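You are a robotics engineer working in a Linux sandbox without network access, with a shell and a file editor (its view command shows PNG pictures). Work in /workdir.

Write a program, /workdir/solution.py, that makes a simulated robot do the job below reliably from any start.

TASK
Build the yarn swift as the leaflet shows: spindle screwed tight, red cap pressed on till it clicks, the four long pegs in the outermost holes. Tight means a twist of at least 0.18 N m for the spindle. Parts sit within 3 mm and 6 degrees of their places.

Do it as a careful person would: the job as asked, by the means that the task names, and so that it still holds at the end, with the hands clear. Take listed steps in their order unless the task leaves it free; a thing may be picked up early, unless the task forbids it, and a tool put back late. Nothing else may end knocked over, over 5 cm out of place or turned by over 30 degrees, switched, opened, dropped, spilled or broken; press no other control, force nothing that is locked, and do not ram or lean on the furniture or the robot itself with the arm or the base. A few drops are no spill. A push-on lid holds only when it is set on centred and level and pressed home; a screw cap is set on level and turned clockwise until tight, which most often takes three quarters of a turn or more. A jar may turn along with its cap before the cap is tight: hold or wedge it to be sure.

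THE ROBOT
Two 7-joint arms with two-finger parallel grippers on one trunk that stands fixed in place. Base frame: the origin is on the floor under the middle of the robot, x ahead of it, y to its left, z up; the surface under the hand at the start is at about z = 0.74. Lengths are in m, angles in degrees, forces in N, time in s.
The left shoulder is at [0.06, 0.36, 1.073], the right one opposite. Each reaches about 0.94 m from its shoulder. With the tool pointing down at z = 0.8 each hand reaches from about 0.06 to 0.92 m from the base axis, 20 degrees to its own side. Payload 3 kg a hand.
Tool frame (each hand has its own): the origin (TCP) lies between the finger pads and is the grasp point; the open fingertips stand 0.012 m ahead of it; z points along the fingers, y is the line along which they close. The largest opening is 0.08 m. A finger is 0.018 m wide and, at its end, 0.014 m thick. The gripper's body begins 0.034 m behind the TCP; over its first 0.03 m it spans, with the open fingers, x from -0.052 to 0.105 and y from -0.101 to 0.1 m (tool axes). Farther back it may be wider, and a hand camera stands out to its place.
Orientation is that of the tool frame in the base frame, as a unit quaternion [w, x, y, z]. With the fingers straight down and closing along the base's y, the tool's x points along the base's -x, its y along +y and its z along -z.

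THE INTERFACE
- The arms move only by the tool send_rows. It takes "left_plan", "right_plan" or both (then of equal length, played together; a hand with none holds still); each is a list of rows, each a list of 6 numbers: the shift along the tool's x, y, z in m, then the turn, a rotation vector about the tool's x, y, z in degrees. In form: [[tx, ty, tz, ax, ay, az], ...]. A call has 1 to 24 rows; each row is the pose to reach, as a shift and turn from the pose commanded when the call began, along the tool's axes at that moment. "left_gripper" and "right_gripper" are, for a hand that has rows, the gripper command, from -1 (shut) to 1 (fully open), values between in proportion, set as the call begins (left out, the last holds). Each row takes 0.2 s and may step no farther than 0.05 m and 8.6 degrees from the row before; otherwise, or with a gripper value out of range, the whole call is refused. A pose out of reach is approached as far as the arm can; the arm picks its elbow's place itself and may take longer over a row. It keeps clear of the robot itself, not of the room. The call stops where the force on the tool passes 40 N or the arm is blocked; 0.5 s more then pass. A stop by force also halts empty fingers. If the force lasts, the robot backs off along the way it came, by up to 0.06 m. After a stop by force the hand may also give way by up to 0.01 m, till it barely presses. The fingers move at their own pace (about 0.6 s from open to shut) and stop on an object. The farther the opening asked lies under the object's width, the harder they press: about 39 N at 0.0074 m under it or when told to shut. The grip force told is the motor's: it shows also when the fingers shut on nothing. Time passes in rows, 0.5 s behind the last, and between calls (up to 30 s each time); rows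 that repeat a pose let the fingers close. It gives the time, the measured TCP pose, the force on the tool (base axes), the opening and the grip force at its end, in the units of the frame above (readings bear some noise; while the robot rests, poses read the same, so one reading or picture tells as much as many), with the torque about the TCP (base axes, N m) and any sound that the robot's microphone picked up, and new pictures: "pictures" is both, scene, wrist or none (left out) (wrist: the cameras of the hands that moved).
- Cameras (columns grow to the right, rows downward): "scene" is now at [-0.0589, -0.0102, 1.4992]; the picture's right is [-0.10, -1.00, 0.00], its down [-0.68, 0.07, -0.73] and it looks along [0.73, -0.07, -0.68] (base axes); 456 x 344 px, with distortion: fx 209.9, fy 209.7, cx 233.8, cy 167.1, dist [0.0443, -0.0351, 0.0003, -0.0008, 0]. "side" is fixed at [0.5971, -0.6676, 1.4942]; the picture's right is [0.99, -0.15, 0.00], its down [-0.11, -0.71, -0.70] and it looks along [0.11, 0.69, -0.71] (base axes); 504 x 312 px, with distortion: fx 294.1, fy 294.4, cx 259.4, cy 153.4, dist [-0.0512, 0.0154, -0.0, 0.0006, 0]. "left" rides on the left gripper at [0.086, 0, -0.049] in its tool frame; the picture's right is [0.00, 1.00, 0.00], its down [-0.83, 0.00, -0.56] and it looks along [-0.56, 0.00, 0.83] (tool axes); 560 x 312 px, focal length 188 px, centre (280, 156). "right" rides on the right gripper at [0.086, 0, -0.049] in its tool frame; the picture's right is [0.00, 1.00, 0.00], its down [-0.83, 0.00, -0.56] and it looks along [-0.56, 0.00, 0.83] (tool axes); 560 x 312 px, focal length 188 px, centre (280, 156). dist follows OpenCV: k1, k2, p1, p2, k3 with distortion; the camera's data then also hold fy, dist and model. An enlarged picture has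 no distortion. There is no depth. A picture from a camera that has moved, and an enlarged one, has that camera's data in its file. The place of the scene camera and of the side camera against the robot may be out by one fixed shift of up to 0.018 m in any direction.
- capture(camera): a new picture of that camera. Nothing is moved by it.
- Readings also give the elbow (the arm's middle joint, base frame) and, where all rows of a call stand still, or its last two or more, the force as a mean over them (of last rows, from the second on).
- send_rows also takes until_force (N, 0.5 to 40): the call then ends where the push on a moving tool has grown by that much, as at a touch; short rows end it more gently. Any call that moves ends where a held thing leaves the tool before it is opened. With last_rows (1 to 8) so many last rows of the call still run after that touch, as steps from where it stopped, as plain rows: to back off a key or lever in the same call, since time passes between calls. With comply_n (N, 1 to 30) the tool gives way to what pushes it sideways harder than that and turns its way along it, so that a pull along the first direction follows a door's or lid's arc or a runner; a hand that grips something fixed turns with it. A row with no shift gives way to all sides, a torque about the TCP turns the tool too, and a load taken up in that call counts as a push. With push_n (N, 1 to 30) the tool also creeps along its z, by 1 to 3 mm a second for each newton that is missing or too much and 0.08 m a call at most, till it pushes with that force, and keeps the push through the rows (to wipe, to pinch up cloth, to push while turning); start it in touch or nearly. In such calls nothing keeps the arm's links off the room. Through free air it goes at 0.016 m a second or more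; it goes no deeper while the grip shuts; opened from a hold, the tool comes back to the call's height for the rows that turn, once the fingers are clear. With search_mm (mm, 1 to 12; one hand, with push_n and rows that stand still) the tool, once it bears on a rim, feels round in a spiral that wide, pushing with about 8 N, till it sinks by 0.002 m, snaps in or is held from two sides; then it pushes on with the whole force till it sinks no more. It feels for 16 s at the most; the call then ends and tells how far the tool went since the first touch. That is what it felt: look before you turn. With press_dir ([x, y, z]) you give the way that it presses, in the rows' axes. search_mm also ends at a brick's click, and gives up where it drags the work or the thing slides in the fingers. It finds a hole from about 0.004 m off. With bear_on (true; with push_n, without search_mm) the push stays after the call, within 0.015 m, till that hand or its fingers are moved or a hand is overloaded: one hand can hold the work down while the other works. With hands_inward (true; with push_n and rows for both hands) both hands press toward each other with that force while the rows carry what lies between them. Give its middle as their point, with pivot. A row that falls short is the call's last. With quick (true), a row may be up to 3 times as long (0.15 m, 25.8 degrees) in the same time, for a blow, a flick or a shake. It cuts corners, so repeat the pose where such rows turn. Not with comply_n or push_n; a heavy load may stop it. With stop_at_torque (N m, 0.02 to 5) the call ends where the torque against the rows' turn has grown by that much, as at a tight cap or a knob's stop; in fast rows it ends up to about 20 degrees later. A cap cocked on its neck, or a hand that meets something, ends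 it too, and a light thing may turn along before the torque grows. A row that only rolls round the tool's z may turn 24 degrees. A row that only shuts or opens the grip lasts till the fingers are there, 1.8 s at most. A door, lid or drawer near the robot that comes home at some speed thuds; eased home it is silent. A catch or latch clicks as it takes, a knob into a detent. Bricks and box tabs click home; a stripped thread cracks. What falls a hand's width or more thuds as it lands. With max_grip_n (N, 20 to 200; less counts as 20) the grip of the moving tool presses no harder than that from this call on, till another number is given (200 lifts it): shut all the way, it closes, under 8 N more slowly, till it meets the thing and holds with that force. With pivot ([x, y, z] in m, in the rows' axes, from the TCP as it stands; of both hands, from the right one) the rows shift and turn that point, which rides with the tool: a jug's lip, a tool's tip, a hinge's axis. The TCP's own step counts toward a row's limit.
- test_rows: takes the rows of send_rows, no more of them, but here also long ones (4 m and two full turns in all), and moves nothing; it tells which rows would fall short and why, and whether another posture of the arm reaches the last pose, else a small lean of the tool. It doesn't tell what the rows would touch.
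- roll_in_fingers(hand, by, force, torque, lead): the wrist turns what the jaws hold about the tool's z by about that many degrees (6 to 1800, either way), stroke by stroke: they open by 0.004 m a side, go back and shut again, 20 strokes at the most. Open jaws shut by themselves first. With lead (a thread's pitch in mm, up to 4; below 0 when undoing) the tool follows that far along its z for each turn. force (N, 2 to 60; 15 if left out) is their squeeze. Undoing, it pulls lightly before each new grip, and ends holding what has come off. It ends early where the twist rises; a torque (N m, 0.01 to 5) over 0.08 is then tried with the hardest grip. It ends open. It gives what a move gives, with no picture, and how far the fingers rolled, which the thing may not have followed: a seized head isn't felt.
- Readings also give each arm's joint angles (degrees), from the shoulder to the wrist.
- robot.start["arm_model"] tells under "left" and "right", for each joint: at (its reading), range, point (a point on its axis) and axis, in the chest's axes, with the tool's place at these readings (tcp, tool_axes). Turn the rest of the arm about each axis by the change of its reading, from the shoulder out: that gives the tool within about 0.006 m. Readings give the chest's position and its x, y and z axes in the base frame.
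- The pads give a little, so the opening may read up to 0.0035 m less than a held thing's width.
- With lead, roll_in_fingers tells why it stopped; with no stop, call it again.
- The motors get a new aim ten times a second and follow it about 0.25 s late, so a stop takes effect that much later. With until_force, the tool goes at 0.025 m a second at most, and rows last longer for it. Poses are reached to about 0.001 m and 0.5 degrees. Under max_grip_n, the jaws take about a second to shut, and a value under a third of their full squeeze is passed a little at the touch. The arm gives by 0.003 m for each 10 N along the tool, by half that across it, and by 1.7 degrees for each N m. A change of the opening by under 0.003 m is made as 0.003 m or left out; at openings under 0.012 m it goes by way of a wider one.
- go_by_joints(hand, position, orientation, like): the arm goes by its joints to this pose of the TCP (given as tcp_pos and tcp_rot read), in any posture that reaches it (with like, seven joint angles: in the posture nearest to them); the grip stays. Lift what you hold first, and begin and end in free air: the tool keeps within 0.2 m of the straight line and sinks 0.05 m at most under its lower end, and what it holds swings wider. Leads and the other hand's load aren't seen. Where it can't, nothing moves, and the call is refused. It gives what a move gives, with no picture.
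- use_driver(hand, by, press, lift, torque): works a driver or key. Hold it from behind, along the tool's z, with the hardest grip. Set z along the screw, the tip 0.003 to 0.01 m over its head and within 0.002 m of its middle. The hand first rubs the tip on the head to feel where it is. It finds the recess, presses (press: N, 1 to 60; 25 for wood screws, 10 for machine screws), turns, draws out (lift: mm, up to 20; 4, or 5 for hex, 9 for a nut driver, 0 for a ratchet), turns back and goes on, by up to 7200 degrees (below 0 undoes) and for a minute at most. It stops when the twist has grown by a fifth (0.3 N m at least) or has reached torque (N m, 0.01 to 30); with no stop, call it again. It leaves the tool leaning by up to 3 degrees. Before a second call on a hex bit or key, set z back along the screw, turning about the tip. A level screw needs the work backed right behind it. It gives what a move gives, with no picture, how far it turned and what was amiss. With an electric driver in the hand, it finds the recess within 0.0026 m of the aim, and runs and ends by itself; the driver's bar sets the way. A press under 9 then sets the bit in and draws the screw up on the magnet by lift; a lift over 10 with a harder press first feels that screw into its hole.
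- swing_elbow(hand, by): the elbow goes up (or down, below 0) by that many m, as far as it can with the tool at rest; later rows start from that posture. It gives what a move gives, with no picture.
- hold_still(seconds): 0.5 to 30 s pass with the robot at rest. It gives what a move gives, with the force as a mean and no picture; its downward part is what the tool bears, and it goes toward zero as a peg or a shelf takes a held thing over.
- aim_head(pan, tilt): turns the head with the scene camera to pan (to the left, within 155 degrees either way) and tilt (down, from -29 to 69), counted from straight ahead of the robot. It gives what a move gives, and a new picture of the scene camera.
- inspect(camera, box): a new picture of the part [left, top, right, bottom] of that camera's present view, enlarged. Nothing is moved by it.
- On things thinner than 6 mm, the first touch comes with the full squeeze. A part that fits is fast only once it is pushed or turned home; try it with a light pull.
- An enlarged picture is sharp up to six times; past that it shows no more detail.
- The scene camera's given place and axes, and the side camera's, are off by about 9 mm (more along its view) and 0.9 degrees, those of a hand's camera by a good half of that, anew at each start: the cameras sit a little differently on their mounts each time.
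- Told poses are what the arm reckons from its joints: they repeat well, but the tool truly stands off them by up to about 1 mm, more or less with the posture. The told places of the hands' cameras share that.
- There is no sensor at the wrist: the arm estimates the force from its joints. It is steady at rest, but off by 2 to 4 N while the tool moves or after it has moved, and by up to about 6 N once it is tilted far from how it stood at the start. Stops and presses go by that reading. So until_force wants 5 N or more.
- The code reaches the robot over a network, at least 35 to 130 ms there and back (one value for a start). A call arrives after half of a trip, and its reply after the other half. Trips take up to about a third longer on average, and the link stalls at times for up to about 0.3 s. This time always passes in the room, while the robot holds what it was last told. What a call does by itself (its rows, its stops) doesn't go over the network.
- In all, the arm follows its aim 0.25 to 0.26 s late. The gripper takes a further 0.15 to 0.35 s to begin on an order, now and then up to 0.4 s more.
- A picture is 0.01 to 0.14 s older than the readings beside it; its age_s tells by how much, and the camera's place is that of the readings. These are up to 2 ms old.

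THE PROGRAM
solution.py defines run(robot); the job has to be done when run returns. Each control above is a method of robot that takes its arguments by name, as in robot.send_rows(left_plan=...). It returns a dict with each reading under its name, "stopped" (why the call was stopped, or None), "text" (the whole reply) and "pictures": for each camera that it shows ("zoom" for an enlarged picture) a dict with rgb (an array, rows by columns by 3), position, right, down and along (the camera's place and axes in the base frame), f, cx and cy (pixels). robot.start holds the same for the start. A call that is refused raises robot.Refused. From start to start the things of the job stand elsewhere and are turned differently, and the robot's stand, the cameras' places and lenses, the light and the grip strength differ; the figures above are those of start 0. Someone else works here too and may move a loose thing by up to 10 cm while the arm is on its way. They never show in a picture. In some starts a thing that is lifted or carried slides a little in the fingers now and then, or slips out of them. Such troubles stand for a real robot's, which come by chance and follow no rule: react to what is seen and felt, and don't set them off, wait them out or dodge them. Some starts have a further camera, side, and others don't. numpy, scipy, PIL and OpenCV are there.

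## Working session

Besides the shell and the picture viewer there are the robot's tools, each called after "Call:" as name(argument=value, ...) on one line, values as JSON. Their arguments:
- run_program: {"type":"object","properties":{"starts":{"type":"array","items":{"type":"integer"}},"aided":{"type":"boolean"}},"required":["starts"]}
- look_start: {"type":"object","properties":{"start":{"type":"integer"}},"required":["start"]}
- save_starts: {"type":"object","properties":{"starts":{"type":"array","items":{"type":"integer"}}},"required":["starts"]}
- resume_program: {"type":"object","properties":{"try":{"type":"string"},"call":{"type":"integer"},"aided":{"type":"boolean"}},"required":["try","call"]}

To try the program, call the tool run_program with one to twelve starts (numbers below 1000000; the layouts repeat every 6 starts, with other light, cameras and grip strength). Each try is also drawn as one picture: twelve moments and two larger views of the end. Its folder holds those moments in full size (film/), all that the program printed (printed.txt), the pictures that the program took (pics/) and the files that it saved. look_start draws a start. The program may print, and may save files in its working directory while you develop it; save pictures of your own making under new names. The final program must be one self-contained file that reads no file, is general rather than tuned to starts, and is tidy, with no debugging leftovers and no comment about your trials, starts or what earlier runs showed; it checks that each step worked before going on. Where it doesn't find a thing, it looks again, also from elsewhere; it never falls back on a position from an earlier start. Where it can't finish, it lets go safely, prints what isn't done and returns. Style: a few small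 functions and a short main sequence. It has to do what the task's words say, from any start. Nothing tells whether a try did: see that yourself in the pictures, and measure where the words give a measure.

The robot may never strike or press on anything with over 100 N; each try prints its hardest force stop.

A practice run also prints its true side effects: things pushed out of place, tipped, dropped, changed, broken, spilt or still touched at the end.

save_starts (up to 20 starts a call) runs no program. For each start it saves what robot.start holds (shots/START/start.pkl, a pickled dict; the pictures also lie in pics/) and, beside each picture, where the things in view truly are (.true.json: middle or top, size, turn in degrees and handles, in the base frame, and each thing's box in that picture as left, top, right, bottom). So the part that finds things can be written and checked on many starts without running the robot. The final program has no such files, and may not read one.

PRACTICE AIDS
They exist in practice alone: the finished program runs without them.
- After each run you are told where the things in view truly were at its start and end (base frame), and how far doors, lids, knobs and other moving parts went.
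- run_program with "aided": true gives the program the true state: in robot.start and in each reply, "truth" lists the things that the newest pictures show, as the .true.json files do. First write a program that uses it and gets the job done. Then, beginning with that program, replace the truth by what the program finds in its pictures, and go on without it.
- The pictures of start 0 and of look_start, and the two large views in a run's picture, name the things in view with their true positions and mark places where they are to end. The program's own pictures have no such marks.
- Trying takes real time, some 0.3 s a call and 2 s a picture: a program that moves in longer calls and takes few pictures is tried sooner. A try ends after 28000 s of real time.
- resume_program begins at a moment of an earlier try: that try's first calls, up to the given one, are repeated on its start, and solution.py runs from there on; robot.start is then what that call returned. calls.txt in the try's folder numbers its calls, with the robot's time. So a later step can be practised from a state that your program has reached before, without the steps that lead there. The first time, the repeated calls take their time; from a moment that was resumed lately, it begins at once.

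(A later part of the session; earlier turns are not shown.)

```bash
cd /workdir; cat dev/a_head.py dev/b_vision.py
```

```text
import cv2
import numpy as np
from scipy.optimize import least_squares
from scipy.spatial.transform import Rotation

MM = 0.001
TABLE = 0.74
X, Y, Z = np.eye(3)
CAMERA = np.array([0.086, 0, -0.049])
CAMERA_AXES = np.array([[0, -0.8273, -0.5618], [1, 0, 0], [0, -0.5618, 0.8273]])


class Trouble(Exception):
    """A step did not work."""


# ---------------------------------------------------------------- geometry

def vec(*a):
    return np.array(a, float)


def norm(v):
    return float(np.linalg.norm(v))


def turn(rotvec):
    return Rotation.from_rotvec(rotvec, degrees=True).as_matrix()


def rotvec(R):
    return Rotation.from_matrix(R).as_rotvec(degrees=True)


def wrap(angle, period=360):
    return (angle + period / 2) % period - period / 2


def heading(v):
    return float(np.degrees(np.arctan2(v[1], v[0])))


def towards(yaw):
    return turn(Z * yaw)[:, 0]


def tool(side, tilt=0):
    """Fingers down and the camera towards the heading `side`; tilt raises the camera."""
    return turn(Z * (side + 180)) @ turn(Y * (180 + tilt))


class Pose:
    def __init__(self, p, R=np.eye(3)):
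        self.p, self.R = np.array(p, float), R

    def __mul__(self, other):
        return Pose(self.p + self.R @ other.p, self.R @ other.R)

    def __call__(self, points):
        return np.asarray(points, float) @ self.R.T + self.p

    def inverse(self):
        return Pose(-self.R.T @ self.p, self.R.T)

    def moved(self, shift, spin=(0, 0, 0)):
        return Pose(self.p + shift, turn(spin) @ self.R)

    @property
    def yaw(self):
        return heading(self.R[:, 0])

    @property
    def lean(self):
        return float(np.degrees(np.arccos(np.clip(self.R[2, 2], -1, 1))))


def flat(x, y, z, yaw=0):
    return Pose((x, y, z), turn(Z * yaw))


# ---------------------------------------------------------------- outlines
# An outline is a function of the eye's place. It gives points on the edges
# that can be seen from there, each with its edge's direction, in mm.

def line(a, b, spacing=3):
    a, b = vec(*a), vec(*b)
    n = max(3, round(norm(b - a) / spacing))
    points = a + (np.arange(n)[:, None] + 0.5) / n * (b - a)
    return np.c_[points, np.tile((b - a) / norm(b - a), (n, 1))]


def circle(r, z, x=0, facing=None):
    a = np.linspace(0, 2 * np.pi, round(18 + 2 * r), endpoint=False)
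    c, s = np.cos(a), np.sin(a)
    edge = np.c_[x + r * c, r * s, z + 0 * a, -s, c, 0 * a]
    return edge if facing is None else edge[c * facing[0] + s * facing[1] > r]


def flanks(r, z0, z1, eye):
    """The two lines along which an upright cylinder meets its background."""
    d = norm(eye[:2])
    if d < 2 * r:
        return np.zeros((0, 6))
    ends = [r * towards(heading(eye) + s * np.degrees(np.arccos(r / d))) for s in (1, -1)]
    return np.vstack([line(e + z0 * Z, e + z1 * Z, 1.5) for e in ends])


def hidden(points, eye, low, high):
    """Which points lie behind a box."""
    ray = points - eye + 1e-12
    a, b = (low - eye) / ray, (high - eye) / ray
    enter, leave = np.minimum(a, b).max(-1), np.maximum(a, b).min(-1)
    return (enter < leave) & (enter < 1) & (leave > 0)


def bar(length, width, height, holes=(), notch=0):
    """A bar along x that stands on z = 0; notch is 1 if its lap is cut from above, -1 from below."""
    l, w, n = length / 2, width / 2, width / 2 + 0.3

    def outline(eye):
        edges = [circle(r, height / 2 if notch > 0 and x == 0 else height, x) for x, r in holes]
        for s in (1, -1):
            edges.append(line((s * l, -w, height), (s * l, w, height), 2))
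            if s * eye[0] > l:
                edges.append(line((s * l, -w, 0), (s * l, w, 0)))
            if notch > 0:
                edges.append(line((s * n, -w, height), (s * n, w, height), 2))
            for z, cut in [(height, notch > 0)] + [(0, notch < 0)] * int(s * eye[1] > w):
                edges += [line((t * n * cut, s * w, z), (t * l, s * w, z)) for t in (1, -1)]
                if cut:
                    edges.append(line((-n, s * w, height / 2), (n, s * w, height / 2)))
        edges = np.vstack(edges)
        corners = np.sort(vec((n + 0.3, 0.3 - w, 0.3), (l - 0.3, w - 0.3, height - 0.3)) * (np.sign(eye[0]), 1, 1), 0)
        return edges[~hidden(edges[:, :3], eye, *corners)]
    return outline


def ring(r, height, bore=4.22):
    return lambda eye: np.vstack([circle(r, height), circle(bore, height), circle(r, 0, facing=eye)])


def peg(r, height):
    return lambda eye: np.vstack([flanks(r, 14, height - 3, eye), circle(r - 2.5, height), circle(r, 14, facing=eye)])


def with_shaft(outline, z0, z1):
    """An outline with the spindle's shaft standing out of it."""
    return lambda eye: np.vstack([outline(eye), flanks(4, z0, z1 - 2.5, eye), circle(2.5, z1)])


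def collar(eye):
    return np.vstack([circle(14.7, 34), circle(14.7, 18, facing=eye)])


def cap(eye):
    return np.vstack([circle(13, 0, facing=eye), flanks(13, 0, 18, eye), circle(13, 20, facing=-eye)])


def fingers(opening):
    """The sharp edges of both fingertips, in the tool's frame."""
    ends = [((7.85, 12.5, 10.5), (7.85, 1, 10.5)), ((8.72, 9.46, 8), (8.85, 9.42, -5)),
            ((8.8, 14.35, 8), (8.8, 14.43, -5)), ((-8.97, 7.5, -5.36), (-8.97, 1, -5.28)),
            ((8, 8.05, -5.85), (-8, 8.03, -5.81)), ((9, 16.43, -7), (10, 22.9, -18.3)),
            ((-9, 8.2, -6.1), (-9.15, 9.65, -8.95))]
    one = np.vstack([line(a, b, 0.7) for a, b in ends]) + vec(0, opening / 2 / MM, 0, 0, 0, 0)
    return lambda eye: np.vstack([one, one * vec(1, -1, 1, 1, -1, 1)])


# ---------------------------------------------------------------- pictures

class Picture:
    """A hand camera's picture, with the boxes (pose, low and high corner) that hide things in it."""

    def __init__(self, data, tcp, mount, screens=()):
        self.rgb = data["rgb"].astype(np.float32)
        self.f, self.centre = data["f"], vec(data["cx"], data["cy"]) - 0.5
        self.tcp, self.screens = tcp, list(screens)
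        self.camera = tcp * mount
        self.blurred = {}

    def pixels(self, points):
        d = (points - self.camera.p) @ self.camera.R
        return d[..., :2] / np.maximum(d[..., 2:], MM) * self.f + self.centre

    def sample(self, pixels, blur=0.7):
        blur = round(blur, 1)
        if blur not in self.blurred:
            self.blurred[blur] = cv2.GaussianBlur(self.rgb, (0, 0), blur)
        pixels = pixels.astype(np.float32)
        return cv2.remap(self.blurred[blur], pixels[..., 0], pixels[..., 1], cv2.INTER_LINEAR,
                         borderMode=cv2.BORDER_REPLICATE)

    def shows(self, points):
        u = self.pixels(points)
        seen = np.all((u > 3) & (u < np.array(self.rgb.shape[1::-1]) - 4), axis=-1)
        for pose, low, high in self.screens:
            seen &= ~hidden(pose.inverse()(points), pose.inverse()(self.camera.p), low, high)
        return seen

    def trace(self, outline, pose):
        """The outline's points in view (in the part's frame), their pixels and their normals."""
        edges = outline(pose.inverse()(self.camera.p) / MM)
        edges = edges[self.shows(pose(edges[:, :3] * MM))]
        points = edges[:, :3] * MM
        u = self.pixels(pose(points))
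        t = self.pixels(pose(points + edges[:, 3:] * 0.1 * MM)) - u
        t /= np.linalg.norm(t, axis=1, keepdims=True) + 1e-12
        return points, u, np.c_[t[:, 1], -t[:, 0]]

    def edges(self, u, n, reach):
        """For each pixel, the likeliest edge along its normal, and whether there is one."""
        k = np.arange(-reach - 1.5, reach + 1.6, 0.5)
        across = u[:, None] + n[:, None] * k[:, None]
        along = np.c_[n[:, 1], -n[:, 0]][:, None]
        profile = sum(self.sample(across + along * o) for o in (-1, 0, 1)) / 3
        g, k = np.linalg.norm(profile[:, 4:] - profile[:, :-4], axis=2), k[3:-3]
        peaks = (g[:, 1:-1] >= g[:, 2:]) & (g[:, 1:-1] >= g[:, :-2]) & (g[:, 1:-1] > 7)
        j = np.argmax(peaks * np.sqrt(g[:, 1:-1]) * np.exp(-0.5 * (k / reach) ** 2), axis=1)
        a, b, c = (g[np.arange(len(u)), j + i] for i in range(3))
        offset = k[j] + 0.25 * (a - c) / np.minimum(a - 2 * b + c, -1e-6)
        return u + n * offset[:, None], peaks.any(1)

    def per_mm(self, point):
        return self.f * MM / max((point - self.camera.p) @ self.camera.R[:, 2], 0.03)


def grid(half, step):
    n = int(np.ceil(half / step))
    return np.arange(-n, n + 1) * step


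def scan(picture, outline, pose, half, swing=0, axes=(X, Y)):
    """The pose, within half (mm) and swing (degrees) in the axes' plane, whose outline lies on most edges."""
    step = max(0.5, half / 14, 1 / picture.per_mm(pose.p))
    span = max(1.0, step * picture.per_mm(pose.p))
    a, b = np.meshgrid(grid(half, step), grid(half, step))
    shifts = (a.reshape(-1, 1) * axes[0] + b.reshape(-1, 1) * axes[1]) * MM
    points = picture.trace(outline, pose)[0]
    if len(points) < 12:
        return pose
    best = (-1, pose)
    for angle in grid(swing, np.degrees(step * MM / np.linalg.norm(points, axis=1).mean())):
        turned = pose.moved(0, np.cross(*axes) * angle)
        points, _, n = picture.trace(outline, turned)
        if len(points) < 12:
            continue
        u = picture.pixels(turned(points) + shifts[:, None])
        g = picture.sample(u + n * span, span * 0.6) - picture.sample(u - n * span, span * 0.6)
        g = np.linalg.norm(g, axis=2)
        score = (g / (g + 25)).mean(1)
        if score.max() > best[0]:
            best = (score.max(), turned.moved(shifts[score.argmax()]))
    return best[1]


def match(picture, outline, pose, reach):
    """The outline's points in view, the edges found near them, their normals, and how many were sought."""
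    points, u, n = picture.trace(outline, pose)
    if not len(points):
        return points, u, n, 0
    found, ok = picture.edges(u, n, reach)
    return points[ok], found[ok], n[ok], len(points)


def misfit(picture, pose, matched):
    points, found, n, _ = matched
    return ((picture.pixels(pose(points)) - found) * n).sum(1)


def fit(pictures, outline, pose, spread, prior=None):
    """Lays the outline on the pictures' edges. spread is how far (mm, degrees) the pose may be
    from the prior. Gives the pose and the share of the outline that lies on edges."""
    prior = prior or pose
    x = np.r_[(pose.p - prior.p) / MM, rotvec(pose.R @ prior.R.T)]

    def posed(x):
        return prior.moved(x[:3] * MM, x[3:])

    for mm, least in ((1.2, 3), (0.6, 2), (0.3, 1.5), (0.3, 1.5)):
        matches = [match(p, outline, posed(x), max(least, mm * p.per_mm(pose.p))) for p in pictures]

        def errors(x):
            e = np.concatenate([misfit(p, posed(x), m) for p, m in zip(pictures, matches)])
            return np.r_[np.sign(e) * np.sqrt(np.log1p((e * 4 / least) ** 2)), 2 * x / spread]
        x = least_squares(errors, x, method="lm", max_nfev=120).x
    hits = sum((abs(misfit(p, posed(x), m)) < max(1, 0.3 * p.per_mm(pose.p))).sum() for p, m in zip(pictures, matches))
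    return posed(x), hits / max(30, sum(m[3] for m in matches))


def share(picture, outline, pose):
    """How much of the outline lies on edges."""
    matched = match(picture, outline, pose, 2)
    return (np.abs(misfit(picture, pose, matched)) < 1.2).sum() / max(12, matched[3])


# ---------------------------------------------------------------- the table from above

CELL = 3 * MM
CELLS = np.stack(np.meshgrid(np.arange(0.42, 1.04, CELL), np.arange(-0.75, 0.75, CELL), indexing="ij"), -1)
# Each colour's log(red / green), log(green / blue) and log brightness, less those of the table.
COLOURS = [("table", (0, 0, 0)), ("table", (0.03, 0.03, -0.5)), ("white", (0.14, 0.07, 0.3)),
           ("pale", (0.24, 0.29, 0.15)), ("pale", (0.32, 0.42, 0.1)), ("dark", (0.45, 0.28, -0.47)),
           ("brass", (0.39, 0.77, -0.41)), ("red", (1.2, 0.13, -0.6)), ("blue", (-0.25, -0.48, -0.4))]


def top_view(pictures, z, colours):
    """For each cell at height z, the share of the pictures that show one of the colours there."""
    points = np.dstack([CELLS, np.full(CELLS.shape[:2], z)])
    votes, views = np.zeros((2,) + CELLS.shape[:2], np.float32)
    wanted = np.array([name in colours for name, _ in COLOURS])
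    for picture in pictures:
        seen = picture.shows(points)
        r, g, b = np.log(picture.sample(picture.pixels(points), 0.5) + 5).transpose(2, 0, 1)
        tint = np.dstack([r - g, g - b, (r + g + b) / 3])
        tint -= np.median(tint[seen & (CELLS[..., 0] > 0.56)], axis=0)
        gaps = [(((tint - c) * vec(1, 1, 0.4)) ** 2).sum(2) for _, c in COLOURS]
        votes += seen & wanted[np.argmin(gaps, axis=0)]
        views += seen
    return votes / np.maximum(views, 1)


def stencil(length, width, yaw, is_round):
    """A kernel that gives 1 on a patch of this shape with another colour all round it."""
    k = grid(length / 2 + 0.025, CELL)
    u, v = np.abs(np.tensordot(turn(-Z * yaw)[:2, :2], np.meshgrid(k, k, indexing="ij"), 1))
    out = np.hypot(u, v) - width / 2 if is_round else np.maximum(u - length / 2, v - width / 2)
    inside, band = out < 0, (out > 3 * MM) & (out < 12 * MM)
    return (inside / inside.sum() - band / band.sum()).astype(np.float32)


def patches(view, length, width, is_round, count=4):
    """The likeliest patches of a shape in a top view, as (score, x, y, yaw)."""
    yaws = [0] if is_round else np.arange(0, 180, np.clip(0.8 / length, 2, 10))
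    scores = np.array([cv2.filter2D(view, -1, stencil(length, width, a, is_round)) for a in yaws])
    best, found = scores.max(0), []
    for _ in range(count):
        i, j = np.unravel_index(best.argmax(), best.shape)
        yaw = yaws[scores[:, i, j].argmax()]
        found.append((float(best[i, j]), *CELLS[i, j], yaw))
        near = np.abs((CELLS - CELLS[i, j]) @ turn(Z * yaw)[:2, :2])
        best[(near[..., 0] < length * 0.7) & (near[..., 1] < width)] = -1
    return found
```

```bash
cd /workdir; cat dev/c_kit.py dev/d_hand.py
```

```text
# ---------------------------------------------------------------- the kit

class Thing:
    """A part or a tray. Its origin is the middle of its underside; sizes are given in mm."""

    def __init__(self, name, size, colours, outline, tray=None, slot=None, blocks=None):
        self.name, self.colours, self.outline, self.tray = name, colours, outline, tray
        self.size = vec(*size) * MM
        self.is_round = size[0] == size[1]
        self.slot = None if slot is None else Pose(vec(*slot) * MM)
        self.blocks = np.array(blocks or [(size[0] / 2, size[1] / 2, 0, size[2])]) * MM
        self.hull = np.vstack([self.surface(*block) for block in self.blocks])
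        self.pose = None
        self.built = False

    def surface(self, l, w, z0, z1):
        if self.is_round:
            rim = circle(l / MM, 0)[::3, :2] * MM
        else:
            rim = np.array([(x, y) for x in np.linspace(-l, l, int(l / 0.005)) for y in (-w, w)])
        return np.array([(x, y, z) for x, y in rim for z in np.linspace(z0, z1, 2 + int((z1 - z0) / 0.025))])

    def distance(self, points):
        """How far the points keep from the thing and from the space under it."""
        x, y, z = self.pose.inverse()(points).T
        gaps = []
        for l, w, _, top in self.blocks:
            across = np.hypot(x, y) - l if self.is_round else np.maximum(abs(x) - l, abs(y) - w)
            gaps.append(np.maximum(across, z - top).min())
        return min(gaps)

    def screens(self, margin):
        return [(self.pose, vec(-l, -w, z0) - margin, vec(l, w, z1) + margin) for l, w, z0, z1 in self.blocks]


PEG_HOLES = [(s * r, 4.75) for s in (1, -1) for r in (130, 170, 210)]
ANY = ("white", "pale", "dark", "brass", "red")


class Kit:
    def __init__(self):
        pale = ("pale",)
        self.board = Thing("parts board", (190, 130, 24), ANY, bar(190, 130, 24))
        self.holder = Thing("peg holder", (230, 50, 20), pale, bar(230, 50, 20))
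        self.foot = Thing("swift foot", (240, 40, 20), pale, bar(240, 40, 20, [(0, 4.2), (0, 7)], 1))
        self.cross = Thing("cross foot", (240, 40, 20), pale, bar(240, 40, 20, [(0, 4.5)], -1))
        self.dark = Thing("dark arm", (460, 30, 16), ("dark",), bar(460, 30, 16, PEG_HOLES + [(0, 4.2)], 1))
        self.pale = Thing("pale arm", (460, 30, 16), pale,
                          bar(460, 30, 16, PEG_HOLES + [(0, 4.2), (75, 3.2), (-75, 3.2)], -1))
        self.spindle = Thing("spindle", (8, 8, 80), ("white",), with_shaft(collar, 34, 79.5), self.board,
                             (-40, -35, 6), [(4, 4, 0, 80), (15, 15, 18, 34)])
        self.spacer = Thing("spacer ring", (36, 36, 10), ("dark",), ring(18, 10), self.board, (-55, 35, 32))
        self.bearing = Thing("bearing washer", (42, 42, 5), ("white",), ring(21, 5), self.board, (10, 35, 32))
        self.washer = Thing("top washer", (28, 28, 5), ("brass",), ring(14, 5), self.board, (65, 35, 32))
        self.cap = Thing("red cap", (26, 26, 24), ("red",), cap, self.board, (40, -35, 24))
        self.pegs = [Thing(f"skein peg {i + 1}", (14, 14, 104), pale, peg(7, 104), self.holder, (x, 0, 6))
                     for i, x in enumerate((-45, 0, 45, 90))]
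        self.blue = Thing("yarn end peg", (13, 13, 54), ("blue",), peg(6.5, 54), self.holder, (-90, 0, 6))
        self.things = [self.board, self.holder, self.foot, self.cross, self.dark, self.pale, self.spindle,
                       self.spacer, self.bearing, self.washer, self.cap, *self.pegs, self.blue]


# ---------------------------------------------------------------- hands

def shell(x0, x1, w, z0, z1):
    """Points on the face and the sides of a box."""
    xs, ys = np.linspace(x0, x1, 5), np.linspace(-w, w, 2 + w // 5)
    return [(x, y, z) for z in np.linspace(z0, z1, 3) for x in xs for y in ys if z == z0 or x in (x0, x1) or abs(y) == w]


BODY = np.array(shell(-24, 24, 103, -33, -110) + shell(-55, -24, 21, -43, -88) + shell(73, 117, 21, -46, -92))


def gripper_hull(opening):
    """Points on the fingers and on the gripper's body, in the tool's frame."""
    w = opening / 2 / MM
    tips = [(x, w + y, z) for x, z in ((-9, -5), (9, -5), (-9, 9), (9, 9), (-6, 12), (6, 12), (0, 12))
            for y in (0, 7, 14.5)]
    shanks = [(x, w + y, z) for x in (-10, 10) for y, z in ((16, -7), (23, -18), (32, -30))]
    half = np.array(tips + shanks)
    return np.vstack([half, half * (1, -1, 1), BODY]) * MM


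class Hand:
    def __init__(self, robot, name):
        self.robot, self.name = robot, name
        self.sign = 1 if name == "left" else -1
        self.shoulder = vec(0.06, 0.36 * self.sign, 1.073)
        self.mount = Pose(CAMERA, CAMERA_AXES)
        self.reading = robot.start
        self.load = None
        self.grasp = None

    def call(self, control, **arguments):
        reply = getattr(self.robot, control)(**arguments)
        if self.name + "_tcp_pos" in reply:
            self.reading = reply
        if self.load:
            self.load.pose = self.pose * self.grasp
        return reply

    @property
    def pose(self):
        w, x, y, z = self.reading[self.name + "_tcp_rot"]
        return Pose(self.reading[self.name + "_tcp_pos"], Rotation.from_quat([x, y, z, w]).as_matrix())

    @property
    def force(self):
        return vec(*self.reading[self.name + "_wrist_force"])

    @property
    def opening(self):
        return self.reading[self.name + "_opening"]

    def mid_side(self, pose):
        """The camera's heading with the wrist in the middle of its range."""
        return heading(pose((0, 0, -0.2)) - self.shoulder) + 135 * self.sign

    def side(self, pose):
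        """The camera's heading, counted so that the wrist turns through its own range."""
        middle = self.mid_side(pose)
        return middle + wrap(heading(pose.R[:, 1]) + 90 - middle)

    def reaches(self, pose):
        arm = (pose((0, 0, -0.207)) - self.shoulder) @ pose.R
        return (np.hypot(arm[2], norm(arm[:2]) - 0.088) < 0.708
                and abs(self.side(pose) - self.mid_side(pose)) < 156)

    def path(self, start, goal, step=0.04, spin=7.5):
        a, b = self.side(start), self.side(goal)
        first = turn(-Z * a) @ start.R
        rest = rotvec(turn(-Z * b) @ goal.R @ first.T)
        n = int(max(norm(goal.p - start.p) / step, (abs(b - a) + norm(rest)) / spin)) + 1
        return [Pose(start.p + f * (goal.p - start.p), turn(Z * (a + f * (b - a))) @ turn(f * rest) @ first)
                for f in np.arange(1, n + 1) / n]

    def follow(self, poses, width=None, **options):
        if width is not None:
            options[self.name + "_gripper"] = float(np.clip(width / 0.04 - 1, -1, 1))
        for chunk in np.array_split(poses, (len(poses) - 1) // 24 + 1):
            steps = [self.pose.inverse() * pose for pose in chunk]
            options[self.name + "_plan"] = [np.r_[s.p, rotvec(s.R)].tolist() for s in steps]
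            reply = self.call("send_rows", **options)
            if reply["stopped"]:
                break
        return reply

    def move(self, *goals, step=0.04, spin=7.5, **options):
        poses = [self.pose]
        for goal in goals:
            poses += self.path(poses[-1], goal, step, spin) + [goal]
        return self.follow(poses[1:], **options)

    def rise(self, height, **options):
        return self.move(self.pose.moved(Z * height), **options)

    def jaws(self, width):
        return self.follow([self.pose] * 5, width)

    def relax(self):
        """Gives way until the tool no longer pushes."""
        for _ in range(5):
            if norm(self.force) < 3.5:
                break
            self.move(self.pose.moved(self.force * vec(0.2, 0.2, 0.35) * MM))

    def carry(self, *goals, **options):
        """Moves so that the load comes to the goals."""
        return self.move(*(goal * self.grasp.inverse() for goal in goals), **options)

    def ease(self, seat, entry):
        """Feels the load past an edge at this height over its seat: down in small steps, sideways while it bears."""
        self.carry(seat.moved(Z * (entry + 2 * MM)), step=4 * MM, until_force=8)
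        self.carry(seat.moved(Z * (entry + 1.2 * MM)))
        free = self.force[2]
        for k in range(24):
            height, bears = self.load.pose.p[2] - seat.p[2], self.force[2] - free > 4
            if height < entry - 2.5 * MM and not bears:
                print("   eased", k)  # DEBUG
                return True
            step = towards(137 * k) * 0.7 + Z * 0.3 if bears else Z * -0.7
            self.carry(seat.moved(Z * height + step * MM))
        print("   not eased", (self.load.pose.p - seat.p) / MM, self.force[2] - free)  # DEBUG
        return False

    def press(self, force, spin=0, rows=3, **options):
        """Pushes straight down, and turns clockwise about the vertical meanwhile."""
        poses = [self.pose.moved(0, -Z * spin * (k + 1) / rows) for k in range(rows)]
        return self.follow(poses, push_n=force, press_dir=(-self.pose.R[2]).tolist(), **options)

    def screens(self):
        """The fingers, as boxes."""
        w = self.opening / 2
        boxes = [((-0.01, w - 0.5 * MM, -0.008), (0.01, w + 0.016, 0.0125)),
                 ((-0.012, w + 0.006, -0.02), (0.012, w + 0.026, -0.005)),
                 ((-0.016, w + 0.006, -0.06), (0.016, w + 0.05, -0.018))]
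        return [(self.pose * Pose((0, 0, 0), np.diag([1, s, 1])), vec(*low), vec(*high))
                for low, high in boxes for s in (1, -1)]

    def picture(self, points=None, margin=0.01):
        """A new picture, enlarged so that it holds the points with a margin."""
        box = np.array([0, 0, 560, 312])
        if points is not None:
            d = (self.pose * self.mount).inverse()(np.reshape(points, (-1, 3)))
            d[:, 2] = np.maximum(d[:, 2], 0.03)
            u, pad = d[:, :2] / d[:, 2:] * 188 + (280, 156), margin * 188 / d[:, 2:]
            low, high = np.maximum((u - pad).min(0), 0), np.minimum((u + pad).max(0), (560, 312))
            half = np.clip(((high - low) / (560, 312)).max(), 0.2, 1) * vec(280, 156)
            middle = np.clip((low + high) / 2, half, (560, 312) - half)
            box = np.r_[middle - half, middle + half].round().astype(int)
        if box[2] - box[0] > 500:
            data = self.call("capture", camera=self.name)["pictures"][self.name]
        else:
            data = self.call("inspect", camera=self.name, box=box.tolist())["pictures"]["zoom"]
        return Picture(data, self.pose, self.mount, self.screens())

    def calibrate(self):
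        """Finds how the camera sits on the gripper from where it sees the open fingers."""
        outline, spread = fingers(self.opening), vec(30, 30, 30, 1, 1, 1)
        tcp, ray = self.pose, self.pose.R @ CAMERA / norm(CAMERA)
        for margin, half in ((0.025, 16), (0.006, 2)):
            picture = self.picture(tcp(outline(None)[:, :3] * MM), margin)
            picture.screens = []
            axes = (tcp.R[:, 1], np.cross(tcp.R[:, 1], ray))
            guesses = [scan(picture, outline, tcp.moved(ray * d * MM), half, 0, axes) for d in grid(half - 2, 4)]
            seen, quality = max((fit([picture], outline, g, spread, tcp) for g in guesses), key=lambda r: r[1])
            if quality < 0.7:
                return False
            self.mount = seen.inverse() * picture.camera
        return True
```

```bash
cd /workdir; cat dev/e_bench.py
```

```text
# ---------------------------------------------------------------- the bench

HOVER = 0.075


def both_ways(pose):
    return [pose, pose * flat(0, 0, 0, 180)]


def any_way(pose):
    return [flat(*pose.p, yaw) for yaw in range(0, 360, 10)]


def bar_grips(offsets, tilts):
    """Grips across a bar, as the tool's pose in the bar's frame; the bar's middle lies on the camera's side."""
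    return [Pose(-towards(side) * offset * MM + Z * 0.016, tool(side, tilt))
            for offset in offsets for tilt in tilts for side in (0, 180)]


def round_grips(part, height, tilts, depths=(0,)):
    """Grips on an upright round part, those with the camera on its far side first."""
    away = heading(part.pose.p - vec(0.06, np.sign(part.pose.p[1]) * 0.36, 0)) - part.pose.yaw
    axes = [tool(away + side, tilt) for tilt in tilts for side in sorted(range(-90, 91, 10), key=abs)]
    return [Pose((Z * height - R[:, 2] * depth) * MM, R) for depth in depths for R in axes]


class Bench(Kit):
    """Both hands, and where everything was last seen."""

    def __init__(self, robot):
        super().__init__()
        self.hands = [Hand(robot, "right"), Hand(robot, "left")]
        self.edge = None
        self.surveys = 0
        self.stale = True

    # ------------------------------------------------------------ moving

    def clearance(self, points, skip=()):
        return min([t.distance(points) for t in self.things if t.pose and t not in skip], default=1)

    def admits(self, hand, tcp, part, margin=2 * MM):
        """Whether the hand can hold the part at this pose without touching anything else."""
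        if not hand.reaches(tcp.moved((tcp.p - hand.shoulder) * margin)):
            return False
        points = tcp(gripper_hull(part.size[1] + 0.012))
        return points[:, 2].min() > TABLE + MM and self.clearance(points, [part]) > margin

    def travel(self, hand, goal, width=None):
        """Goes to the goal at the lowest height at which the way is clear."""
        points = gripper_hull(max(hand.opening, width or 0))
        if hand.load:
            points = np.vstack([points, hand.grasp(hand.load.hull)])
        start, top = hand.pose, max(hand.pose.p[2], goal.p[2])
        for z in np.arange(top, top + 0.25, 0.012):
            up, over = (Pose((*pose.p[:2], z), pose.R) for pose in (start, goal))
            swept = np.vstack([pose(points) for pose in hand.path(up, over, 0.02, 5)])
            if self.clearance(swept, [hand.load]) > 0.009 and swept[:, 2].min() > TABLE + 2 * MM:
                break
        reply = hand.move(up, over, goal, step=0.025 if hand.load else 0.04, width=width)
        if reply["stopped"]:
            raise Trouble(f"the {hand.name} hand was stopped on its way: {reply['stopped']}")

    def retire(self, hand):
        rest = Pose((0.52, 0.5 * hand.sign, 0.98), tool(45 * hand.sign, 0))
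        if norm(hand.pose.p - rest.p) > 0.01 and not hand.load:
            self.travel(hand, rest)

    def make_way(self, hand):
        self.retire(next(other for other in self.hands if other is not hand))

    # ------------------------------------------------------------ looking

    def overlook(self, hand):
        """Takes the hand high over the table, to another place each time."""
        x, y = ((0.57, 0.22), (0.6, 0.36), (0.54, 0.14))[self.surveys % 3]
        self.travel(hand, Pose((x, y * hand.sign, 1.04), tool(0, 38)), 0.08)

    def prepare(self):
        for hand in self.hands:
            hand.rise(max(0.0, 1.0 - hand.pose.p[2]))
            for self.surveys in range(3):
                self.overlook(hand)
                if hand.calibrate():
                    break
            else:
                raise Trouble(f"the {hand.name} camera does not see its fingers")
        self.surveys = 0

    def survey(self):
        """Looks over the whole table and notes where the trays and the loose bars lie."""
        for hand in self.hands:
            self.overlook(hand)
        self.surveys += 1
        pictures = [hand.picture() for hand in self.hands]
        floor = top_view(pictures, TABLE, ("table", "white"))[:, 80:-80].mean(1) < 0.3
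        self.edge = self.edge or CELLS[np.flatnonzero(floor[:70]).max(initial=0), 0, 0]
        found = [t for t in self.things if t.built]
        for kind in ([self.board], [self.dark], [self.pale], [self.holder, self.foot, self.cross]):
            sought = [t for t in kind if not t.built and not self.holding(t)]
            places = [flat(*t.pose.p[:2], TABLE, t.pose.yaw) for t in sought if t.pose]
            places += self.spots(pictures, kind[0], 0.015, found, len(kind) + 1)
            if self.board in kind:
                places += [place * flat(0, 0, 0, 90) for place in places]
            for place in places:
                if sought and all(norm(place.p - t.pose.p) > 0.02 for t in found):
                    thing = self.identify(place, sought)
                    found += [thing] * bool(thing)
                    sought = [t for t in sought if t is not thing]
        for tray, mark in ((self.holder, self.blue), (self.board, self.cap)):
            for seen in self.spots(pictures, mark, 0.042) if tray.pose and mark.tray else []:
                tray.pose = min(both_ways(tray.pose), key=lambda p: norm((p * mark.slot).p - seen.p))
        for thing in self.things:
            if thing.tray and thing.tray.pose and not self.holding(thing):
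                thing.pose = thing.tray.pose * thing.slot
        missing = [t.name for t in self.things if not t.pose]
        if missing:
            raise Trouble("not found: " + ", ".join(missing))
        self.stale = False

    def spots(self, pictures, thing, height, taken=(), count=1):
        """Where patches of the thing's colour and shape show, apart from the things that are taken."""
        view = top_view(pictures, TABLE + height, thing.colours) * (CELLS[..., 0] > self.edge)
        for other in taken:
            cells = np.abs((CELLS - other.pose.p[:2]) @ other.pose.R[:2, :2])
            view[np.all(cells < other.size[:2] / 2 + 8 * MM, axis=2)] = 0
        found = patches(view.astype(np.float32), *thing.size[:2], thing.is_round, count)
        return [flat(x, y, TABLE, yaw) for score, x, y, yaw in found if score > 0.3]

    def identify(self, place, things):
        """Which of the things lies about at this place on the table, if any."""
        hand = min(self.hands, key=lambda hand: norm(hand.pose.p - place.p))
        picture = hand.picture(place(things[0].hull), 0.025)
        spread = vec(20, 20, 0.1, 0.05, 0.05, 9)
        fits = [(*fit([picture], t.outline, scan(picture, t.outline, place, 14, 6), spread), t) for t in things]
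        pose, quality, thing = max(fits, key=lambda f: f[1])
        log_fit(picture, thing.outline, pose, quality, thing.name, ["%.2f" % f[1] for f in fits])  # DEBUG
        if quality > 0.65:
            thing.pose = min(both_ways(pose), key=lambda p: abs(wrap(p.yaw - (thing.pose or pose).yaw)))
            return thing

    def sight(self, hand, thing, half, swing=0, spread=(9, 9, 0.5, 0.2, 0.2, 3), points=None, outline=None):
        """Measures a thing that stands within half (mm) and swing (degrees) of where it was last seen."""
        outline = outline or thing.outline
        if points is None:
            points = thing.pose(thing.hull[np.abs(thing.hull[:, 0]) < 0.125])
        picture = hand.picture(points, half * MM + 0.004)
        for other in self.things:
            if other.pose and other is not thing:
                picture.screens += other.screens(MM if other is hand.load else -2 * MM)
        guess = scan(picture, outline, thing.pose, half, 0 if thing.is_round else swing or half / 3)
        pose, quality = fit([picture], outline, guess, vec(*spread))
        log_fit(picture, outline, pose, quality, thing.name)  # DEBUG
        if quality < 0.6:
            self.stale = True
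            raise Trouble(f"the {thing.name} is not seen where it should be")
        self.place(thing, pose)

    def place(self, thing, pose):
        """Notes a thing's pose; if it is part of the swift, the other parts go with it."""
        for other in self.things:
            if thing.built and other.built and other is not thing:
                other.pose = other.pose.moved((pose.p - thing.pose.p) * (1, 1, 0))
        thing.pose = pose

    # ------------------------------------------------------------ handling

    def holding(self, part):
        return next((hand for hand in self.hands if hand.load is part), None)

    def choose(self, part, pose, grips, goals, margin=2 * MM):
        """The first grip, and its hand, that serves both with the part at the pose and at one of its goals."""
        hands = sorted(self.hands, key=lambda hand: norm(hand.shoulder - pose.p))
        for grip in grips:
            for hand in hands:
                if self.admits(hand, pose * grip, part, margin) and any(self.admits(hand, g * grip, part) for g in goals):
                    return hand, grip
        return None, None

    def pick(self, part, grips, goals):
        """Finds the part and closes a hand on it."""
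        if self.holding(part):
            return self.holding(part)
        for half in (14, 4):
            hand, grip = self.choose(part, part.pose, grips, goals)
            if not hand:
                raise Trouble(f"no way to grip the {part.name}")
            hover = (part.pose * grip).moved(Z * HOVER)
            if half < 14 and norm(hover.p - hand.pose.p) < 0.02 and norm(rotvec(hover.R @ hand.pose.R.T)) < 12:
                break
            self.make_way(hand)
            self.travel(hand, hover, part.size[1] + 0.012)
            self.sight(hand, part, half)
        goal = part.pose * grip
        hand.move(goal.moved(Z * 0.03), step=0.02)
        if hand.move(goal, step=0.005, until_force=10)["stopped"]:
            self.stale = True
            raise Trouble(f"the fingers met something over the {part.name}")
        for _ in range(3):
            if norm(hand.pose.p - goal.p) > 0.7 * MM:
                hand.move(goal)
        hand.jaws(0)
        hand.load, hand.grasp = part, hand.pose.inverse() * part.pose
        hand.grasp.p[1] -= hand.grasp(grip.p)[1]
        self.check_load(hand)
        return hand

    def check_load(self, hand):
        """Measures anew how the load sits in the fingers."""
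        part = hand.load
        if not -4 * MM < hand.opening - part.size[1] < 2 * MM:
            hand.load, self.stale = None, True
            raise Trouble(f"the {part.name} is not in the fingers")
        axes = hand.pose.R.T[[0, 2]]
        for half, swing in ((2, 0), (18, 16)):
            picture = hand.picture(part.pose(part.hull[np.abs(part.hull[:, 0]) < 0.125]), half * MM + 0.004)
            guess = scan(picture, part.outline, part.pose, half, swing, axes)
            pose, quality = fit([picture], part.outline, guess, vec(3, 3, 3, 3, 3, 3))
            log_fit(picture, part.outline, pose, quality, "held " + part.name)  # DEBUG
            if quality > 0.7:
                hand.grasp, part.pose = hand.pose.inverse() * pose, pose
                return
        raise Trouble(f"the {part.name} is not seen in the fingers")

    def release(self, hand):
        part, hand.load = hand.load, None
        hand.relax()
        hand.jaws(part.size[1] + 0.012)
        hand.rise(HOVER, step=0.02)
```

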